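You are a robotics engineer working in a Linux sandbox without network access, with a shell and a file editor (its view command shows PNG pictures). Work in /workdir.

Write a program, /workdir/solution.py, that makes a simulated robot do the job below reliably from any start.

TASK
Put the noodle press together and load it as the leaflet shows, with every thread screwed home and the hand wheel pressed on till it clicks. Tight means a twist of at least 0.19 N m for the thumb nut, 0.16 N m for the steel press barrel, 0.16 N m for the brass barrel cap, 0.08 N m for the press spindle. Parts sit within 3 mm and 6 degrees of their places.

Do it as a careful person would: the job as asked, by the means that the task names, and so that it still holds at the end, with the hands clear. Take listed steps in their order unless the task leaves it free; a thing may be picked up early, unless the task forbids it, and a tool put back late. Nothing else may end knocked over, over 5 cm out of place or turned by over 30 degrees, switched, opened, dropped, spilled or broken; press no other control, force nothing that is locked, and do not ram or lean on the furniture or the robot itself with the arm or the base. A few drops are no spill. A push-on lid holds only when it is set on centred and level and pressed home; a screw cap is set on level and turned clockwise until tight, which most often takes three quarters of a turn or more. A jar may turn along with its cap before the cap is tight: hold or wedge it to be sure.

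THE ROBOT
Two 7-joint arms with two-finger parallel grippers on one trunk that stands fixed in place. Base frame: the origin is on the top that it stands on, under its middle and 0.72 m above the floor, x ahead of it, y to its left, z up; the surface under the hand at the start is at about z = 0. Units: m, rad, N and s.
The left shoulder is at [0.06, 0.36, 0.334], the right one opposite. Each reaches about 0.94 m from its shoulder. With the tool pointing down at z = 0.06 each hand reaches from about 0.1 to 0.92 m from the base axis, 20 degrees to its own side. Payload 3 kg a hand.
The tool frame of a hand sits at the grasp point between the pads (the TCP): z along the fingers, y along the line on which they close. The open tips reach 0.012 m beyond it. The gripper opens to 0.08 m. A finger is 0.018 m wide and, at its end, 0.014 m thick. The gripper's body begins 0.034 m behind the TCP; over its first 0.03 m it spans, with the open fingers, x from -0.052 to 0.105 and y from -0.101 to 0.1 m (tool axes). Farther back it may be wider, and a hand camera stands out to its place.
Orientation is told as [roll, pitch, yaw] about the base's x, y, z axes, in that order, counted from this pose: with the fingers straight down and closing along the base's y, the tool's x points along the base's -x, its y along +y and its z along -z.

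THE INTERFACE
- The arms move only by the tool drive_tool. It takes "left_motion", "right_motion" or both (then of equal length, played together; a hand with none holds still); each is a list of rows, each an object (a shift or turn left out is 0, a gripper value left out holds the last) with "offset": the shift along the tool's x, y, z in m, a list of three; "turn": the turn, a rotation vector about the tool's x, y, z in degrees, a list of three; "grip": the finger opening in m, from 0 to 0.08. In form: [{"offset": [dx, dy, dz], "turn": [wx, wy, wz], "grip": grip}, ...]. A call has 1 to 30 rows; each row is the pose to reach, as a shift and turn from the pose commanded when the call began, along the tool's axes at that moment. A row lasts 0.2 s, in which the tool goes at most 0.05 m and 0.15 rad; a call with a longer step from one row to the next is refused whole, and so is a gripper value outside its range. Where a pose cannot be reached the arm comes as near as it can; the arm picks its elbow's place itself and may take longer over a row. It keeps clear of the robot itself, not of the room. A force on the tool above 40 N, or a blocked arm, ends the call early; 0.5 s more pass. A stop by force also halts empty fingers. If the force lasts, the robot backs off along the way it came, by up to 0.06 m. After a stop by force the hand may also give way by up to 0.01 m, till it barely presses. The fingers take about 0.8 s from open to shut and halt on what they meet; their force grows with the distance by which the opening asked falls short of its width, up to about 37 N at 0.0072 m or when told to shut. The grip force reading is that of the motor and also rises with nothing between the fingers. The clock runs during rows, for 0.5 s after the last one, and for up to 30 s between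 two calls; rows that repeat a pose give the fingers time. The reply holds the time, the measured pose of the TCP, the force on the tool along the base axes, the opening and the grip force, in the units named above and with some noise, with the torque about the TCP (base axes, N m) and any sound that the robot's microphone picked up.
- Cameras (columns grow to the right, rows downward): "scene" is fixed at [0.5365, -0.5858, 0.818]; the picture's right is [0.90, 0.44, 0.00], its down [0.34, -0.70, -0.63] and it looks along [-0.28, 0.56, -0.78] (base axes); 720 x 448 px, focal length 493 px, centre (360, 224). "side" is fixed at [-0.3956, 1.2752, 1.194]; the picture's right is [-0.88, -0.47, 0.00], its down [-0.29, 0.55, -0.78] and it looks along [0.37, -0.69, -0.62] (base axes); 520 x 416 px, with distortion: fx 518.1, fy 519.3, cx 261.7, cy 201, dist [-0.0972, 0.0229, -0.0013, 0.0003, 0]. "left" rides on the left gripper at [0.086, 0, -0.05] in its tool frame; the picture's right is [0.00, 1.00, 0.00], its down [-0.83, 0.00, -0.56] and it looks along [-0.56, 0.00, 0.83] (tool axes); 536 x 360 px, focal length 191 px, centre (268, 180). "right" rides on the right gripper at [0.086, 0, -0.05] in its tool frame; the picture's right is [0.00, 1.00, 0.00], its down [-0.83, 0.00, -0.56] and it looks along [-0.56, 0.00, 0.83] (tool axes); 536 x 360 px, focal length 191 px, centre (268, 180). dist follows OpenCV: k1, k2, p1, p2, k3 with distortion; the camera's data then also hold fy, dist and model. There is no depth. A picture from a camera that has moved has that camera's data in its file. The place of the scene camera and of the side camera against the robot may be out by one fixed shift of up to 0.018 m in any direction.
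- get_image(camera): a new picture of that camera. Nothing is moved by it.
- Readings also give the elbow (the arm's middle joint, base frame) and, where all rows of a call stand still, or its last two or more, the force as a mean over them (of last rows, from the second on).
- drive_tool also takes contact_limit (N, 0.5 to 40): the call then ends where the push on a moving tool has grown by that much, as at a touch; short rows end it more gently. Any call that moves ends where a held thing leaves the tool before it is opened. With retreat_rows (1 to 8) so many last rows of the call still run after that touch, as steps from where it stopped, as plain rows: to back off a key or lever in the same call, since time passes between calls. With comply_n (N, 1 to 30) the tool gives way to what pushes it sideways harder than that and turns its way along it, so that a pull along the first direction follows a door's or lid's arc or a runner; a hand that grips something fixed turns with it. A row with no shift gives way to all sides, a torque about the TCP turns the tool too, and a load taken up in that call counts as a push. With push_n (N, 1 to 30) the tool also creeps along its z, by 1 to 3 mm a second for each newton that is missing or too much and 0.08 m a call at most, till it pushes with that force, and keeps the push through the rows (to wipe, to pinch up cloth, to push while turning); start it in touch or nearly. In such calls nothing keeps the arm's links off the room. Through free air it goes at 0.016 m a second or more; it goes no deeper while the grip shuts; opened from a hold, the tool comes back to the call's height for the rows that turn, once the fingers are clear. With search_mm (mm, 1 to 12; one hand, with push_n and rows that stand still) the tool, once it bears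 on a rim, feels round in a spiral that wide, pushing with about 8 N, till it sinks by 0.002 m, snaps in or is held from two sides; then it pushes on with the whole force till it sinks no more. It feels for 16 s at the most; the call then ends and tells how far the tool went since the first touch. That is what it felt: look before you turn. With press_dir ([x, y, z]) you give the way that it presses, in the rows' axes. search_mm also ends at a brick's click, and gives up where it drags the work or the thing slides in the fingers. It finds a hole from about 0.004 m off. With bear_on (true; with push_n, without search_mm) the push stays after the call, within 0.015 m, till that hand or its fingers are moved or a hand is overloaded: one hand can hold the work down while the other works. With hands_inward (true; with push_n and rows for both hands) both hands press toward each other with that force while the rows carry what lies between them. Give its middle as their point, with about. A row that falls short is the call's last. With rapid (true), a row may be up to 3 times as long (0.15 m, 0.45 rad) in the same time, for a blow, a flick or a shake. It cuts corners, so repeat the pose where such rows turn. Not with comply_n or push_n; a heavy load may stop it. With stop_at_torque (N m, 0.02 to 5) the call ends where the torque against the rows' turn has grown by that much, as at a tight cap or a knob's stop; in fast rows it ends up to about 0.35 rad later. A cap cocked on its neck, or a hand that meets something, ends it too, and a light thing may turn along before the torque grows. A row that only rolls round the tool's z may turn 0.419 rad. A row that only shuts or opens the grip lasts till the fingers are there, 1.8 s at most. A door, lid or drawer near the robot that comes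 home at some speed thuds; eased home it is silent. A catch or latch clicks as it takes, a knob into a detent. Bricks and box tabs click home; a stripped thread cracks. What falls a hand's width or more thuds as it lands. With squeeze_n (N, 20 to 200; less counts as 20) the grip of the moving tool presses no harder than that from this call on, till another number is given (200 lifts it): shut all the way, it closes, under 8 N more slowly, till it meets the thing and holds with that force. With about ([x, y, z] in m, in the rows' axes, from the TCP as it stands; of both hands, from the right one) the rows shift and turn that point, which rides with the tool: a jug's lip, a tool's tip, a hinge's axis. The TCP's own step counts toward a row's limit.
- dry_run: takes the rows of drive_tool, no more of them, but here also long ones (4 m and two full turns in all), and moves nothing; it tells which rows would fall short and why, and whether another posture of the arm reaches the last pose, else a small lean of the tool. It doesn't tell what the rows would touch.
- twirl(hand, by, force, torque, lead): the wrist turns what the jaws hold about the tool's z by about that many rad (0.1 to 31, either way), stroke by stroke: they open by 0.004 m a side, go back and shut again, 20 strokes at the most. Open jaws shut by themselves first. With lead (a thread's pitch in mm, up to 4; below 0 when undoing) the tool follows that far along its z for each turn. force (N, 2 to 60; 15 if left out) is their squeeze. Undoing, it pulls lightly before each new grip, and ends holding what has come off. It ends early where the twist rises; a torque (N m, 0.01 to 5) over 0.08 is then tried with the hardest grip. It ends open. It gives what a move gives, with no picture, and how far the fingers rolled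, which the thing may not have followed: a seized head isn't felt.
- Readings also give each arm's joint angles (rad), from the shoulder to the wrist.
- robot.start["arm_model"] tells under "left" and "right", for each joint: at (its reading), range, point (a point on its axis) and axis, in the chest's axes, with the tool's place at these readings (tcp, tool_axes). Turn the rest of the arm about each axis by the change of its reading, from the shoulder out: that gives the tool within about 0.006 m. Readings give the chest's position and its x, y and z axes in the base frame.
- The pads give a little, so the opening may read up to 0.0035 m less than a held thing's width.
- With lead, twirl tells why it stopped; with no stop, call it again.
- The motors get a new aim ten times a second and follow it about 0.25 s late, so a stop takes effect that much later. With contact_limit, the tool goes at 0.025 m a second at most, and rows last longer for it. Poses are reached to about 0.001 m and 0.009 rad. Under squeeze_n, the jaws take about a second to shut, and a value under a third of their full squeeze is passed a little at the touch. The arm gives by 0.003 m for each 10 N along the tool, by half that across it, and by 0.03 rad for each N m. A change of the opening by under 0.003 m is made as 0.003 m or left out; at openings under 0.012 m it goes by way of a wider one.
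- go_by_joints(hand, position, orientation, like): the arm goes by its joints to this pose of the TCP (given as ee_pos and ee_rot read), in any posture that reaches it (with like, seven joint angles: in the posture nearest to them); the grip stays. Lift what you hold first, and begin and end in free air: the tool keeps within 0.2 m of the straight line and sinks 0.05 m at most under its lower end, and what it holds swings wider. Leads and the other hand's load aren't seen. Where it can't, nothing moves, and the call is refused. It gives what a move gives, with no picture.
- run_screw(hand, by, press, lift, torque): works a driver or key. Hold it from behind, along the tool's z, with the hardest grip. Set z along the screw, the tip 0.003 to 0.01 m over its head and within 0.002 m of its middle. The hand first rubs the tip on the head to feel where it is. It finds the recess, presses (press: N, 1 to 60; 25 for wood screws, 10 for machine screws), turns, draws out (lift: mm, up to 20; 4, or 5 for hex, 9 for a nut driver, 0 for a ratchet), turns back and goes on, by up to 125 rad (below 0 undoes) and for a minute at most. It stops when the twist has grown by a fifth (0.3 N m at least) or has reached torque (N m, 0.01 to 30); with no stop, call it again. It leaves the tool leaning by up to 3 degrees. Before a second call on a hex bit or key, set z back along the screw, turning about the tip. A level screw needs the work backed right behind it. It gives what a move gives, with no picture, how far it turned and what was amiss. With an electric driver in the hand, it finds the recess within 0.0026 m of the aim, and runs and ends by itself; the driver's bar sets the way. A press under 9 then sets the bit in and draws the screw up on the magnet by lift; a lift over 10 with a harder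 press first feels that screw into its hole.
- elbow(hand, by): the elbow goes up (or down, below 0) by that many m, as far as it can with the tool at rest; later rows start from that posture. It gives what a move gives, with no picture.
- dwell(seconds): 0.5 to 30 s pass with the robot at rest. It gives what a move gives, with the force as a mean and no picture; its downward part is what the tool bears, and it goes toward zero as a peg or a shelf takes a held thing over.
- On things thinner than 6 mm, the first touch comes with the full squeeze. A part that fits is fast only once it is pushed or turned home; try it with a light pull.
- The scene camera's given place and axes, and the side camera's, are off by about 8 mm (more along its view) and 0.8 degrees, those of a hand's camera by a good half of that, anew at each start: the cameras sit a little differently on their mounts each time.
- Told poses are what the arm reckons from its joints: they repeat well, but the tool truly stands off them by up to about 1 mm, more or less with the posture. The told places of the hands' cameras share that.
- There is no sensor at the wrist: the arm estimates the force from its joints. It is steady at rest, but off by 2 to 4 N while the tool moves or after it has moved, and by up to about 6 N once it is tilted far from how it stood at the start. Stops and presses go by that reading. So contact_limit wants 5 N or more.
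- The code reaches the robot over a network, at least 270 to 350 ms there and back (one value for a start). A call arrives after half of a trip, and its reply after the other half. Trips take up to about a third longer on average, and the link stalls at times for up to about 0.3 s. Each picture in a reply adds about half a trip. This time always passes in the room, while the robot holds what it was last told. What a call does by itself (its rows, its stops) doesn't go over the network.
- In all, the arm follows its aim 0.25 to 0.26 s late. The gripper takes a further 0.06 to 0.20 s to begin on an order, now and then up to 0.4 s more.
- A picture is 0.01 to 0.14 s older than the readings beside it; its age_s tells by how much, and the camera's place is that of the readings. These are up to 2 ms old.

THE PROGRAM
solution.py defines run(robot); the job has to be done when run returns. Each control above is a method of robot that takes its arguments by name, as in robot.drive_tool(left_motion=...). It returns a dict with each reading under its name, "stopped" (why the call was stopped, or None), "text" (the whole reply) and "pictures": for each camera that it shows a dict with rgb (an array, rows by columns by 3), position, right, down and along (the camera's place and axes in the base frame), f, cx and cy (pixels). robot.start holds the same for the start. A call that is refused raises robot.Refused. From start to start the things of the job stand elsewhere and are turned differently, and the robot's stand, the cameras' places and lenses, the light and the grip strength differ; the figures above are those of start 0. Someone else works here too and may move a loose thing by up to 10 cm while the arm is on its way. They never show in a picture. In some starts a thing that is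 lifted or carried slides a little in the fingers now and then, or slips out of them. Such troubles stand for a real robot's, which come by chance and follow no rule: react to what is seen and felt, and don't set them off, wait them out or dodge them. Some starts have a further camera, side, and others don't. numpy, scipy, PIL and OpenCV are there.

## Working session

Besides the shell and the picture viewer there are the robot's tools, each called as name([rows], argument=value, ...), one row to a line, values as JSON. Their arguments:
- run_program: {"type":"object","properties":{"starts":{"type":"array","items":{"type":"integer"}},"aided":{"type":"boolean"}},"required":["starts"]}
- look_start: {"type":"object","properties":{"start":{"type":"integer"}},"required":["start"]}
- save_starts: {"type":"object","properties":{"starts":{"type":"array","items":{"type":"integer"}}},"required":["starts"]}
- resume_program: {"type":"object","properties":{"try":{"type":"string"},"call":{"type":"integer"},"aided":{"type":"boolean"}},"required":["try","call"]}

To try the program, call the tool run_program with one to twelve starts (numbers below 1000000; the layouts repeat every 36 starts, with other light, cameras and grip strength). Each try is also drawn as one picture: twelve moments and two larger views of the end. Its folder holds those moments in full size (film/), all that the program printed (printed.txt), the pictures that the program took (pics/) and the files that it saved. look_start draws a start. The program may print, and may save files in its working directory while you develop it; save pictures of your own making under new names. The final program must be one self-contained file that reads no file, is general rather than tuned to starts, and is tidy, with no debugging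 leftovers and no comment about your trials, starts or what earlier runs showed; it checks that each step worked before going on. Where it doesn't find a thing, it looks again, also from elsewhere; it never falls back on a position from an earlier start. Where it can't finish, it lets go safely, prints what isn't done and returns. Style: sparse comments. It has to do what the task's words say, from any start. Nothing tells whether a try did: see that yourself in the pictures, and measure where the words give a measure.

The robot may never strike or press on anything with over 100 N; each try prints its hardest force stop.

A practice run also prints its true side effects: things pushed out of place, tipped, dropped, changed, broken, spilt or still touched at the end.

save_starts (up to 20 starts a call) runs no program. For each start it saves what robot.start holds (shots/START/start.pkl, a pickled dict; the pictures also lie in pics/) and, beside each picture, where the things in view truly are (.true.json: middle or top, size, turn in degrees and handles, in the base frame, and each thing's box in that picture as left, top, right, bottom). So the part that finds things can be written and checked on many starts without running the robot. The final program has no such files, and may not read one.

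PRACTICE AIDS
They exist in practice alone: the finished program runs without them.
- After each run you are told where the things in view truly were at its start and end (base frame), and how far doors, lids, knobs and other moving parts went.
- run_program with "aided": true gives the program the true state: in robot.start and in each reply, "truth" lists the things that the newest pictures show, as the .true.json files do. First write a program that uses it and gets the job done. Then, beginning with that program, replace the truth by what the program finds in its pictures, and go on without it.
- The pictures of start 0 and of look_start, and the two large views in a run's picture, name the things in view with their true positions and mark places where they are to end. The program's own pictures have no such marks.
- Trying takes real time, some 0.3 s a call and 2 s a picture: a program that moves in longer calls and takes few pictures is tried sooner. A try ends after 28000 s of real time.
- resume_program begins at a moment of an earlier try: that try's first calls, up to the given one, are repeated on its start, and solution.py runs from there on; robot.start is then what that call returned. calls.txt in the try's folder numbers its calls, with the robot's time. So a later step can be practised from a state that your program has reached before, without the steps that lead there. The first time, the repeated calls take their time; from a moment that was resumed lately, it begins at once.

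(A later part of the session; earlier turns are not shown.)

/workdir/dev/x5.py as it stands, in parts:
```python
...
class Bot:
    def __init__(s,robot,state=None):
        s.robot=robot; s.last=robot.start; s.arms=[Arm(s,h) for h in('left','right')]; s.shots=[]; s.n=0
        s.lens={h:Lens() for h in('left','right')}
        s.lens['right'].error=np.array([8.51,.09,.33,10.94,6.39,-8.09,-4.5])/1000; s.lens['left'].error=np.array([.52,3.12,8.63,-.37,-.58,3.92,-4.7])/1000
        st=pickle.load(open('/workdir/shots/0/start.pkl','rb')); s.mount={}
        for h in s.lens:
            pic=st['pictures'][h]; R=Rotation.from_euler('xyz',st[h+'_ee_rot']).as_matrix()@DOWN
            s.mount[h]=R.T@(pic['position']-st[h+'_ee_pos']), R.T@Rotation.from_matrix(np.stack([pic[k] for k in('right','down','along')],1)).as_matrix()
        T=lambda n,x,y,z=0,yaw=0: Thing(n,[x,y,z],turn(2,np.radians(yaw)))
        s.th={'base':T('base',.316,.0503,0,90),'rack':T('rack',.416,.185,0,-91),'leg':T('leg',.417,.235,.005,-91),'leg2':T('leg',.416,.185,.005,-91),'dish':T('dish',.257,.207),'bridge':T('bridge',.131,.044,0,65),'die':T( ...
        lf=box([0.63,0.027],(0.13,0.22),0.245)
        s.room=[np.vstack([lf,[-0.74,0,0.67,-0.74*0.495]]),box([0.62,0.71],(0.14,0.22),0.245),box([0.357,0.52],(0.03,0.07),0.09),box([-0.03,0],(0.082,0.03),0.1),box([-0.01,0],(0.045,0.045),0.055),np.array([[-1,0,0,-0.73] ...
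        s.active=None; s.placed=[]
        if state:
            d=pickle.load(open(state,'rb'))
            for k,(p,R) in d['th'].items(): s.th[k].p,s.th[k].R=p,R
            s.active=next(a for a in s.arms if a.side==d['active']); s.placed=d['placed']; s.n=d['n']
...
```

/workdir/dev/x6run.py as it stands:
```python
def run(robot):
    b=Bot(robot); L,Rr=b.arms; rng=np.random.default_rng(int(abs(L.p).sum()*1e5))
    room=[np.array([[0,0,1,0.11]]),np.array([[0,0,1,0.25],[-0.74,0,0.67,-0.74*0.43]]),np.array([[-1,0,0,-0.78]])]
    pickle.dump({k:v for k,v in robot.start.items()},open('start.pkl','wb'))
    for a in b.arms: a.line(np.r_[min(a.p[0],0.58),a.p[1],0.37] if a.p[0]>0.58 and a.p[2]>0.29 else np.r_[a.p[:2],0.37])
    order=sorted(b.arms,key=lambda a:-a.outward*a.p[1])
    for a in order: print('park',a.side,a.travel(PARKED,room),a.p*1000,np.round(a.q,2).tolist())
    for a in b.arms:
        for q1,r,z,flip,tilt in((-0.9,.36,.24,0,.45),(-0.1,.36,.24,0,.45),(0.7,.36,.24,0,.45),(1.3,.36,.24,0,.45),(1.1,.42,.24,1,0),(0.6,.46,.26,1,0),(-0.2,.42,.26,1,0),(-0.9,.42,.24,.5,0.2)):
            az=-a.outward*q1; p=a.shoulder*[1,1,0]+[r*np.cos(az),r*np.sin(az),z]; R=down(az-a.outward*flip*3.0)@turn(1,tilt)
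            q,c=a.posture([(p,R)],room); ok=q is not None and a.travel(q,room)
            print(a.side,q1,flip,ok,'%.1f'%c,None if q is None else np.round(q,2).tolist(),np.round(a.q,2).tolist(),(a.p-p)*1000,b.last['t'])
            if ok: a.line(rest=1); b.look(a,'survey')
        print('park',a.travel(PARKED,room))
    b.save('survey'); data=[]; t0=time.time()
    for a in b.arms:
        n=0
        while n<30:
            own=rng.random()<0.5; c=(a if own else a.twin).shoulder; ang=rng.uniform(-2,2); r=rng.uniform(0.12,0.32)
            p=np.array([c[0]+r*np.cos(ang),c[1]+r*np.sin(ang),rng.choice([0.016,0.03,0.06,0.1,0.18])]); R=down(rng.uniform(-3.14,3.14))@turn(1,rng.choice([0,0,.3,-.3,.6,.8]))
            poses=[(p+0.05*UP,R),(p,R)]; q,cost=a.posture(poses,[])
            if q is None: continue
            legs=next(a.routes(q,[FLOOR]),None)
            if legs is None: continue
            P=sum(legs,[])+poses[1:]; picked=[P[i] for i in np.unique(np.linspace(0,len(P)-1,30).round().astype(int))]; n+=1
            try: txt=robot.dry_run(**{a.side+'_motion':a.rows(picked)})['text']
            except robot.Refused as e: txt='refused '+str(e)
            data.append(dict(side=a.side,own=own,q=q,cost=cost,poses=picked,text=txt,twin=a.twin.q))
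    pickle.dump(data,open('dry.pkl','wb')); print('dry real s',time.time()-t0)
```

```bash
cd /workdir && cat tmp/dv.py tmp/mock.py tmp/q4.py tmp/s4.py; ls runs; ls runs/012_start36 runs/012_start36/*/ | head -60; cat shots/0/pics/*scene*.true.json | head -c 2500
```

```text
import sys,pickle,os,glob,json
os.chdir('/workdir')
for f in ('kin','motion','vision','shapes','find'):
    if os.path.exists(f'dev/{f}.py'): exec(open(f'dev/{f}.py').read())
from PIL import Image
np.set_printoptions(precision=2,suppress=True,linewidth=170)
def mount_of(start,h):
    pic=start['pictures'][h]; R=Rotation.from_euler('xyz',start[h+'_ee_rot']).as_matrix()@DOWN
    return R.T@(pic['position']-start[h+'_ee_pos']), R.T@Rotation.from_matrix(np.stack([pic[k] for k in('right','down','along')],1)).as_matrix()
def load(run,s):
    start=pickle.load(open(f'shots/{s%36}/start.pkl','rb')); S=pickle.load(open(run+'/shots.pkl','rb'))
    lens={h:Lens() for h in('left','right','scene')}
    V=[View(x['pic'],lens[x['cam']],mount_of(start,x['cam']) if x['cam']!='scene' else None,x['last'].get(x['cam']+'_opening',0.08)) for x in S]
    for v,x in zip(V,S): v.tag=x['tag']; v.cam=x['cam']
    return V,lens
def draw(v,things,zoom=3,size=(160,140),centre=None,others=(),label=''):
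    c=v.project(things[0].p+[0,0,0.01]) if centre is None else np.array(centre,float)
    o=np.round(c-np.array(size)/2)
    M=np.array([[zoom,0,(0.5-o[0])*zoom-0.5],[0,zoom,(0.5-o[1])*zoom-0.5]],float)
    im=cv2.warpAffine(v.rgb.astype(np.uint8),M,(int(size[0]*zoom),int(size[1]*zoom)),flags=cv2.INTER_CUBIC)
    for t in things:
        P,n=t.outline(v,[x for x in others if x is not t])
        for u in v.project(P): cv2.circle(im,tuple(np.round((M@np.r_[u,1])*16).astype(int)),14,(255,0,255),-1,cv2.LINE_AA,4)
    cv2.putText(im,label,(3,15),0,0.5,(255,255,0))
    return im
def sheet(ims,cols=3,out='tmp/a.png'):
    ims=list(ims)
    while len(ims)%cols: ims.append(ims[0]*0)
    Image.fromarray(np.vstack([np.hstack(ims[i:i+cols]) for i in range(0,len(ims),cols)])).save(out)
def measure(items,views,lenses=(),reaches=(3,2,2,1.5,1.5,1.2),sig=1.5):
    """items: (thing, builder, dims dict name->value (free ones in list), views)"""
    for reach in reaches:
        sizes=[len(t.free)+len(fr) for t,b,d,fr,vs in items]+[7]*len(lenses)+[3]*len(views)
        sl=[slice(e-s,e) for s,e in zip(sizes,np.cumsum(sizes))]; N=sum(sizes)
        A=[];B=[];W=[]
        for (t,b,d,fr,vs),s in zip(items,sl):
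            t.shape=b(**d)
            for v in vs:
                f=pulls(t,v,getattr(t,'occ',()),reach)
                if f is None: continue
                P,o,w,lev=f; row=np.zeros((len(P),N))
                row[:,s.start:s.start+len(t.free)]=np.c_[lev,np.cross(P-t.p,lev)]@t.free.T
                eye=(v.eye-t.p)@t.R
                allp=lambda sh: t.at(np.vstack([x.edges(eye)[0] for x in sh]))
                P0=allp(t.shape); idx=np.linalg.norm(P[:,None]-P0,axis=2).argmin(1)
                for k,name in enumerate(fr):
                    P1=allp(b(**{**d,name:d[name]+1e-5}))
                    if len(P1)==len(P0): row[:,s.start+len(t.free)+k]=((P1-P0)[idx]*lev).sum(1)/1e-5*sig
                if v.lens in lenses:
                    row[:,sl[len(items)+lenses.index(v.lens)]]=v.lens_levers(P,lev)*LENS_SPREAD
                row[:,sl[len(items)+len(lenses)+views.index(v)]]=-lev*2e-4
                A.append(row);B.append(o);W.append(w)
        A=np.vstack(A);B=np.concatenate(B);W=np.concatenate(W); st=np.zeros(N)
        for _ in range(6):
            Wt=A.T*W/(1+((A@st-B)/(0.3*reach))**2); st=np.linalg.solve(Wt@A+np.eye(N)*2,Wt@B-2*np.r_[np.zeros(N-3*len(views)),np.concatenate([getattr(v,'slip',np.zeros(3))/2e-4 for v in views])])
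        for (t,b,d,fr,vs),s in zip(items,sl):
            t.moved(st[s][:len(t.free)]@t.free)
            for k,name in enumerate(fr): d[name]+=st[s][len(t.free)+k]*sig
            t.shape=b(**d)
        for s,l in zip(sl[len(items):],lenses): l.error=l.error+st[s]*LENS_SPREAD
        for s,v in zip(sl[len(items)+len(lenses):],views): v.told=v.told+st[s]*2e-4; v.slip=getattr(v,'slip',0)+st[s]*2e-4
    print('median residual',np.median(abs(A@st-B)))
    for t,b,d,fr,vs in items: print(t.name,t.p*1000,'yaw %.1f'%np.degrees(t.yaw),{k:round(float(x),1) for k,x in d.items()})
    for l in lenses: print('lens',l.error*1000)
NAMES={'press leg':'leg','green catch dish':'dish','blue press bridge':'bridge','pierced brass die':'die','red seal ring':'ring','rice dough plug':'dough','wooden piston':'piston','thumb nut':'nut','steel press barrel':'barrel','brass barrel cap':'cap','press spindle':'spindle','black hand wheel':'wheel','leg rack':'rack'}
TT=pickle.load(open('tmp/T.pkl','rb'))
def truth(s):
    out=[]
    for k,n in NAMES.items():
        for st,t in TT[k]:
            if st==s%36:
                x=Thing(n,[*t['centre'][:2],0.005*(n=='leg')],turn(2,np.radians(t['yaw']))); x.raw=t; out.append(x)
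    return out
def survey(run):
    start=pickle.load(open(run+'/start.pkl','rb')); S=pickle.load(open(run+'/shots.pkl','rb')); lens={h:Lens() for h in('left','right')}
    st0=pickle.load(open('shots/0/start.pkl','rb'))
    V=[View(x['pic'],lens[x['cam']],mount_of(st0,x['cam']),x['last'][x['cam']+'_opening']) for x in S]
    for v,x in zip(V,S): v.tag=x['tag']; v.cam=x['cam']
    return V,lens
# kinematic stand-in robot for offline smoke tests
import copy
class Mock:
    class Refused(Exception): pass
    def __init__(s,start):
        s.start=start; s.r={k:v for k,v in start.items() if k!='pictures'}; s.ch={h:Chain(h,start) for h in('left','right')}; s.r['text']=''; s.r['stopped']=None; s.rows=0
    def pose(s,h): return np.array(s.r[h+'_ee_pos']),Rotation.from_euler('xyz',s.r[h+'_ee_rot']).as_matrix()@DOWN
    def follow(s,h,rows,check):
        p0,R0=s.pose(h); q=np.array(s.r[h+'_joint angles']); pp,RR=p0,R0; out=None
        for row in rows:
            p=p0+R0@np.array(row.get('offset',[0,0,0.])); R=R0@Rotation.from_rotvec(row.get('turn',[0,0,0]),degrees=True).as_matrix()
            if check: assert np.linalg.norm(p-pp)<=0.05 and angle_between(R,RR)<=0.15,(np.linalg.norm(p-pp),angle_between(R,RR))
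            if np.linalg.norm(p-pp)>1e-6 or angle_between(R,RR)>1e-5:
                Q=s.ch[h].solve(p,R)
                if not len(Q): return out,False
                c=np.linalg.norm(Q-q,axis=1)+0.3*(abs(Q[:,2])+0.5*abs(Q[:,4])); 
                if abs(Q[c.argmin()]-q).max()>1.0: return out,False
                q=Q[c.argmin()]
            pp,RR=p,R; out=p,R,q
        return out,True
    def dry_run(s,left_motion=None,right_motion=None):
        h='left' if left_motion else 'right'
        return dict(text='every row is in reach' if s.follow(h,left_motion or right_motion,False)[1] else 'short')
    def drive_tool(s,left_motion=None,right_motion=None,**k):
        h='left' if left_motion else 'right'; rows=left_motion or right_motion; assert len(rows)<=30
        out,ok=s.follow(h,rows,True); s.r=dict(s.r); s.r['t']+=0.2*len(rows)+0.85
        if out: s.r[h+'_ee_pos']=out[0]; s.r[h+'_ee_rot']=Rotation.from_matrix(out[1]@DOWN).as_euler('xyz'); s.r[h+'_joint angles']=out[2]
        if 'grip' in rows[-1]: s.r[h+'_opening']=max(rows[-1]['grip'],0.024)
        s.r['text']='' if ok else 'mock fell short'
        return s.r
    def twirl(s,**k): return dict(s.r,stopped='torque')
    def get_image(s,camera):
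        pic=dict(s.start['pictures'][camera]); p,R=s.pose(camera); R0=Rotation.from_euler('xyz',s.start[camera+'_ee_rot']).as_matrix()@DOWN
        pic['position']=p+R@R0.T@(np.array(pic['position'])-s.start[camera+'_ee_pos'])
        for k in('right','down','along'): pic[k]=R@R0.T@np.array(pic[k])
        pic['rgb']=pic['rgb']*0+100
        return dict(pictures={camera:pic})
import os,sys; os.chdir('/workdir/tmp')
exec(open('/workdir/solution.py').read()); exec(open('/workdir/tmp/mock.py').read())
for s in sys.argv[1:]:
    st=pickle.load(open(f'/workdir/shots/{s}/start.pkl','rb'))
    t=time.time(); run(Mock(st)); print(time.time()-t)
exec(open('/workdir/tmp/dv.py').read())
import time
s=int(sys.argv[1]); V,lens=survey(f'runs/012_start{s}'); calibrate(V,list(lens.values()))
t0=time.time(); C=Chart(V,(-0.08,-0.95),(0.7,0.95)); B=C.BORDER
ims=[np.clip(np.hypot(*C.field(l).T).T[B:-B,B:-B][::-1,::-1]*400,0,255).astype(np.uint8) for l in (0,2)]; print(time.time()-t0)
ims=[np.dstack([x]*3) for x in ims]
ims.append(cv2.resize(np.hstack([(v.rgb*(v.sharpness(0)>0)[...,None]).astype(np.uint8) for v in V[9:11]]),(ims[0].shape[1],ims[0].shape[0])))
sheet(ims,1)
T=truth(s)
for n in ('leaflet','base','rack','bridge','dish','nut','die','ring','barrel','dough','piston','cap','wheel','spindle'):
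    t0=time.time(); t=Thing(n,[0,0,0])
    turns={'leaflet':np.radians(np.arange(-10,10.1,1)),'base':np.arange(60)*np.pi/60,'rack':np.arange(60)*np.pi/60,'bridge':np.arange(48)*np.pi/48,'spindle':np.arange(36)*np.pi/18}.get(n,[0])
    if n=='spindle': t.R=turn(1,np.radians(80)); t.p=np.array([0,0,.0056])
    out=[]
    for c in C.candidates(t,turns,5):
        m=c.at([0,0,.03]) if n=='spindle' else c.p
        d=min([np.linalg.norm((x.p-m)[:2]) for x in T if x.name==n]+[9])
        out.append('%.2f(%d,%d)%s'%(c.vote,m[0]*1000,m[1]*1000,'*' if d<.008 else ''))
    print('%-8s %.1fs'%(n,time.time()-t0),*out)
003_start4
004_start0
005_start5
006_start0
007_start0
008_start0
009_start0
010_start0
011_start0
012_start36
012_start37
012_start38
012_start39
012_start40
012_start41
012_start42
012_start43
012_start44
012_start45
012_start46
012_start47
013_start0
014_start0
015_start0
016_start0
017_start0
runs/012_start36:
calls.txt
dry.pkl
film
film.png
pics
printed.txt
shots.pkl
solution.py
start.pkl
state_survey.pkl

runs/012_start36/film/:
00_0s.png
01_11s.png
02_22s.png
03_36s.png
04_49s.png
05_62s.png
06_74s.png
07_85s.png
08_97s.png
09_111s.png
10_123s.png
11_132s.png

runs/012_start36/pics/:
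000_left.json
000_left.png
000_right.json
000_right.png
000_scene.json
000_scene.png
000_side.json
000_side.png
014_left.json
014_left.png
018_left.json
018_left.png
023_left.json
023_left.png
028_left.json
028_left.png
034_left.json
034_left.png
039_left.json
039_left.png
044_left.json
044_left.png
050_left.json
050_left.png
057_right.json
057_right.png
062_right.json
062_right.png
067_right.json
067_right.png
072_right.json
072_right.png
078_right.json
{"time_s": 0.0, "things": [{"name": "press leg", "centre": [0.416, 0.234, 0.048], "size": [0.014, 0.014, 0.086], "yaw": -91.0, "tilt": 0, "foot_top_z": [0.005, 0.091], "box": [470, 142, 479, 170]}, {"name": "press leg", "centre": [0.415, 0.184, 0.048], "size": [0.014, 0.014, 0.086], "yaw": -91.0, "tilt": 0, "foot_top_z": [0.005, 0.091], "box": [460, 157, 472, 185]}, {"name": "green catch dish", "centre": [0.257, 0.207, 0.011], "size": [0.088, 0.088, 0.022], "yaw": 97.0, "tilt": 0, "foot_top_z": [0.0, 0.022], "box": [381, 140, 420, 170]}, {"name": "blue press bridge", "centre": [0.131, 0.044, 0.01], "size": [0.166, 0.064, 0.02], "yaw": 65.0, "tilt": 0, "foot_top_z": [0.0, 0.02], "box": [283, 166, 351, 211]}, {"name": "pierced brass die", "centre": [0.132, 0.192, 0.004], "size": [0.044, 0.044, 0.008], "yaw": -177.0, "tilt": 0, "foot_top_z": [0.0, 0.008], "box": [340, 139, 358, 154]}, {"name": "red seal ring", "centre": [0.177, -0.137, 0.004], "size": [0.044, 0.044, 0.008], "yaw": 112.0, "tilt": 0, "foot_top_z": [0.0, 0.008], "box": [283, 246, 306, 267]}, {"name": "rice dough plug", "centre": [0.09, -0.206, 0.017], "size": [0.034, 0.034, 0.034], "yaw": -176.0, "tilt": 0, "foot_top_z": [0.0, 0.034], "box": [226, 252, 247, 275]}, {"name": "wooden piston", "centre": [0.411, -0.071, 0.011], "size": [0.036, 0.036, 0.022], "yaw":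 120.0, "tilt": 0, "foot_top_z": [0.0, 0.023], "box": [409, 265, 429, 283]}, {"name": "thumb nut", "centre": [0.377, 0.338, 0.008], "size": [0.027, 0.027, 0.015], "yaw": -34.0, "tilt": 0, "foot_top_z": [0.0, 0.015], "box": [462, 132, 474, 143]}, {"name": "thumb nut", "centre": [0.353, 0.281, 0.008], "size": [0.027, 0.027, 0.015], "yaw": -72.0, "tilt": 0, "foot_top_z": [0.0, 0.015], "box": [444, 144, 457, 155]}, {"name": "steel press barrel", "centre": [0.35, -0.34, 0.032], "size": [0.058, 0.058, 0.064], "yaw": -34.0, "tilt": 0, "foot_top_z": [0.0, 0.064], "box": [306, 358, 342, 405]}, {"name": "brass barrel cap", "centre": [0.285, -0.158, 0.013], "size": [0.054, 0.054, 0.026], "yaw": 107.0, "tilt": 0, "foot_top_z": [0.0, 0.026], "box": [325, 270, 354, 299]}, {"name": "press spindle", "centre": [0.221, 0.336, 0.011], "size": [0.025, 0.025, 0.059], "yaw": -13.0, "tilt": 80, "foot_top_z": [-0.007, 0.029], "box": [397, 111, 418, 128]}, {"name": "black hand wheel", "centre": [0.41, -0.235, 0.009], "size": [0.054, 0.054, 0.017], "yaw": -149.0, "tilt": 0, "foot_top_z": [0.0, 0.017], "box": [368, 329, 400, 362]}, {"name": "leaflet", "centre": [0.61
```

View /workdir/start0/pics/000_scene.png

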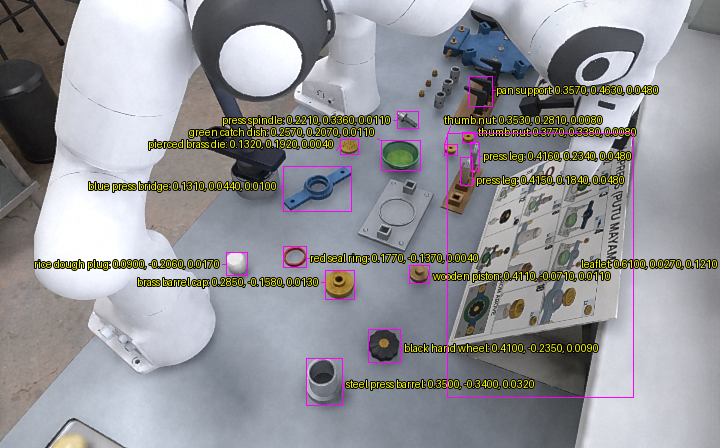

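View /workdir/tmp/lay.png

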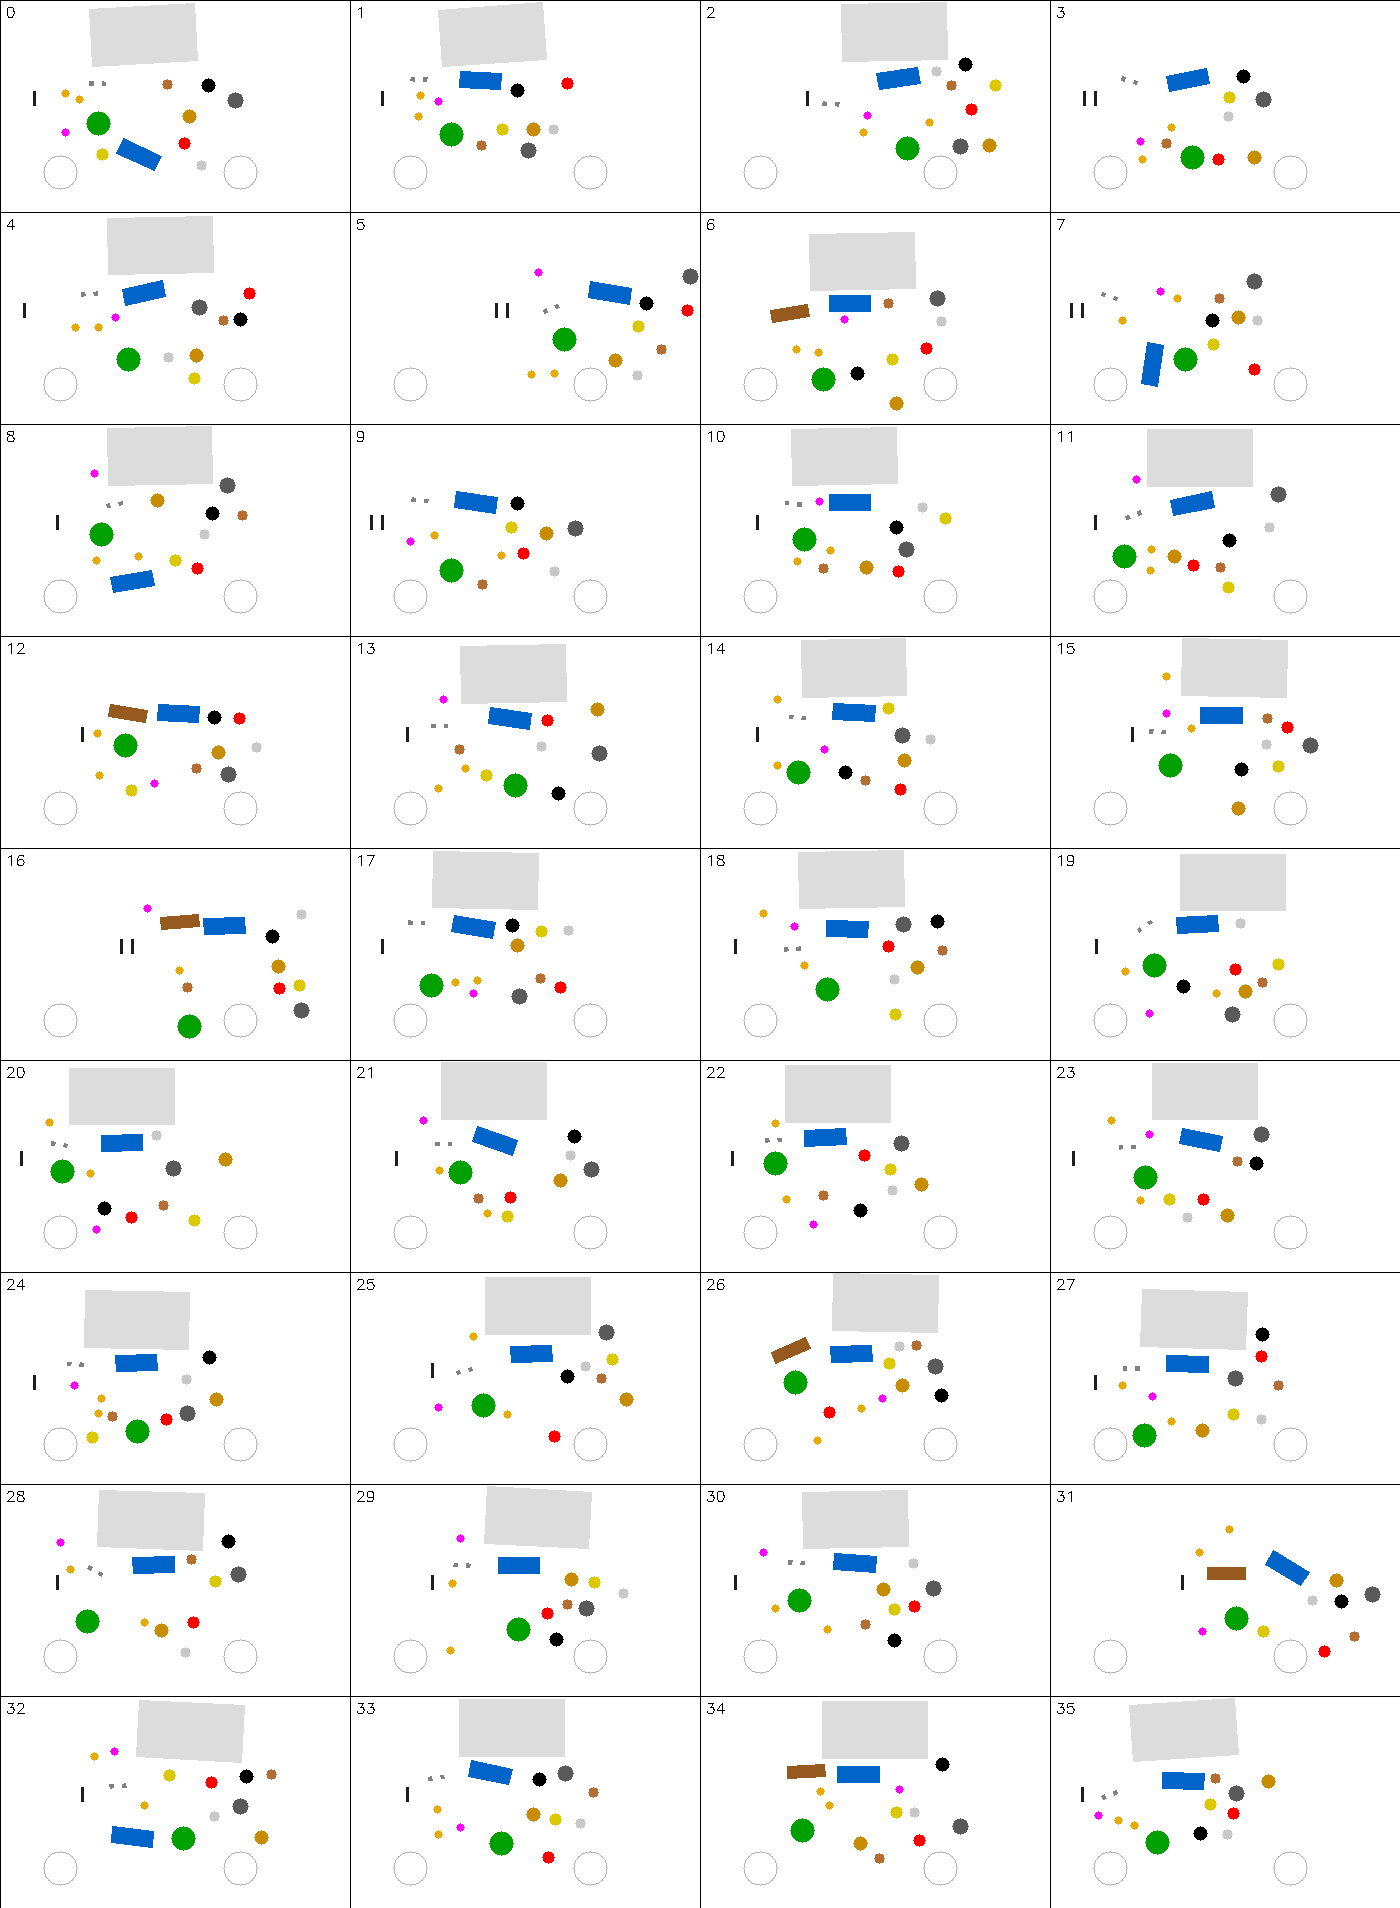

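```bash
cd /workdir && sed -i "s/,-8.09,-4.5\])/,-8.09])/; s/,3.92,-4.7\])/,3.92])/" dev/x5.py && python - <<'E'
s=open('dev/x6run.py').read()
s=s[:s.index("; data=[]")]+"\n"
s=s.replace("            print(a.side,q1","            if not ok: print(a.side,q1")
open('dev/x7run.py','w').write(s)
E
cat dev/x7run.py | tail -8; cat dev/{kin,motion,vision,shapes,x5,x7run}.py > solution.py; python tmp/q4.py 12
```

```text
    for a in b.arms:
        for q1,r,z,flip,tilt in((-0.9,.36,.24,0,.45),(-0.1,.36,.24,0,.45),(0.7,.36,.24,0,.45),(1.3,.36,.24,0,.45),(1.1,.42,.24,1,0),(0.6,.46,.26,1,0),(-0.2,.42,.26,1,0),(-0.9,.42,.24,.5,0.2)):
            az=-a.outward*q1; p=a.shoulder*[1,1,0]+[r*np.cos(az),r*np.sin(az),z]; R=down(az-a.outward*flip*3.0)@turn(1,tilt)
            q,c=a.posture([(p,R)],room); ok=q is not None and a.travel(q,room)
            if not ok: print(a.side,q1,flip,ok,'%.1f'%c,None if q is None else np.round(q,2).tolist(),np.round(a.q,2).tolist(),(a.p-p)*1000,b.last['t'])
            if ok: a.line(rest=1); b.look(a,'survey')
        print('park',a.travel(PARKED,room))
    b.save('survey')
park right True [ 356.3 -697.5  294.4] [0.11, -0.42, -0.92, 2.43, -0.39, 1.0, -0.5]
park left True [356.3 697.3 294.4] [0.27, -0.52, -1.06, 2.42, -0.52, 1.05, -0.4]
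park True
park True
== saved survey call 78 t 88.89999999999999
1.0588085651397705
```

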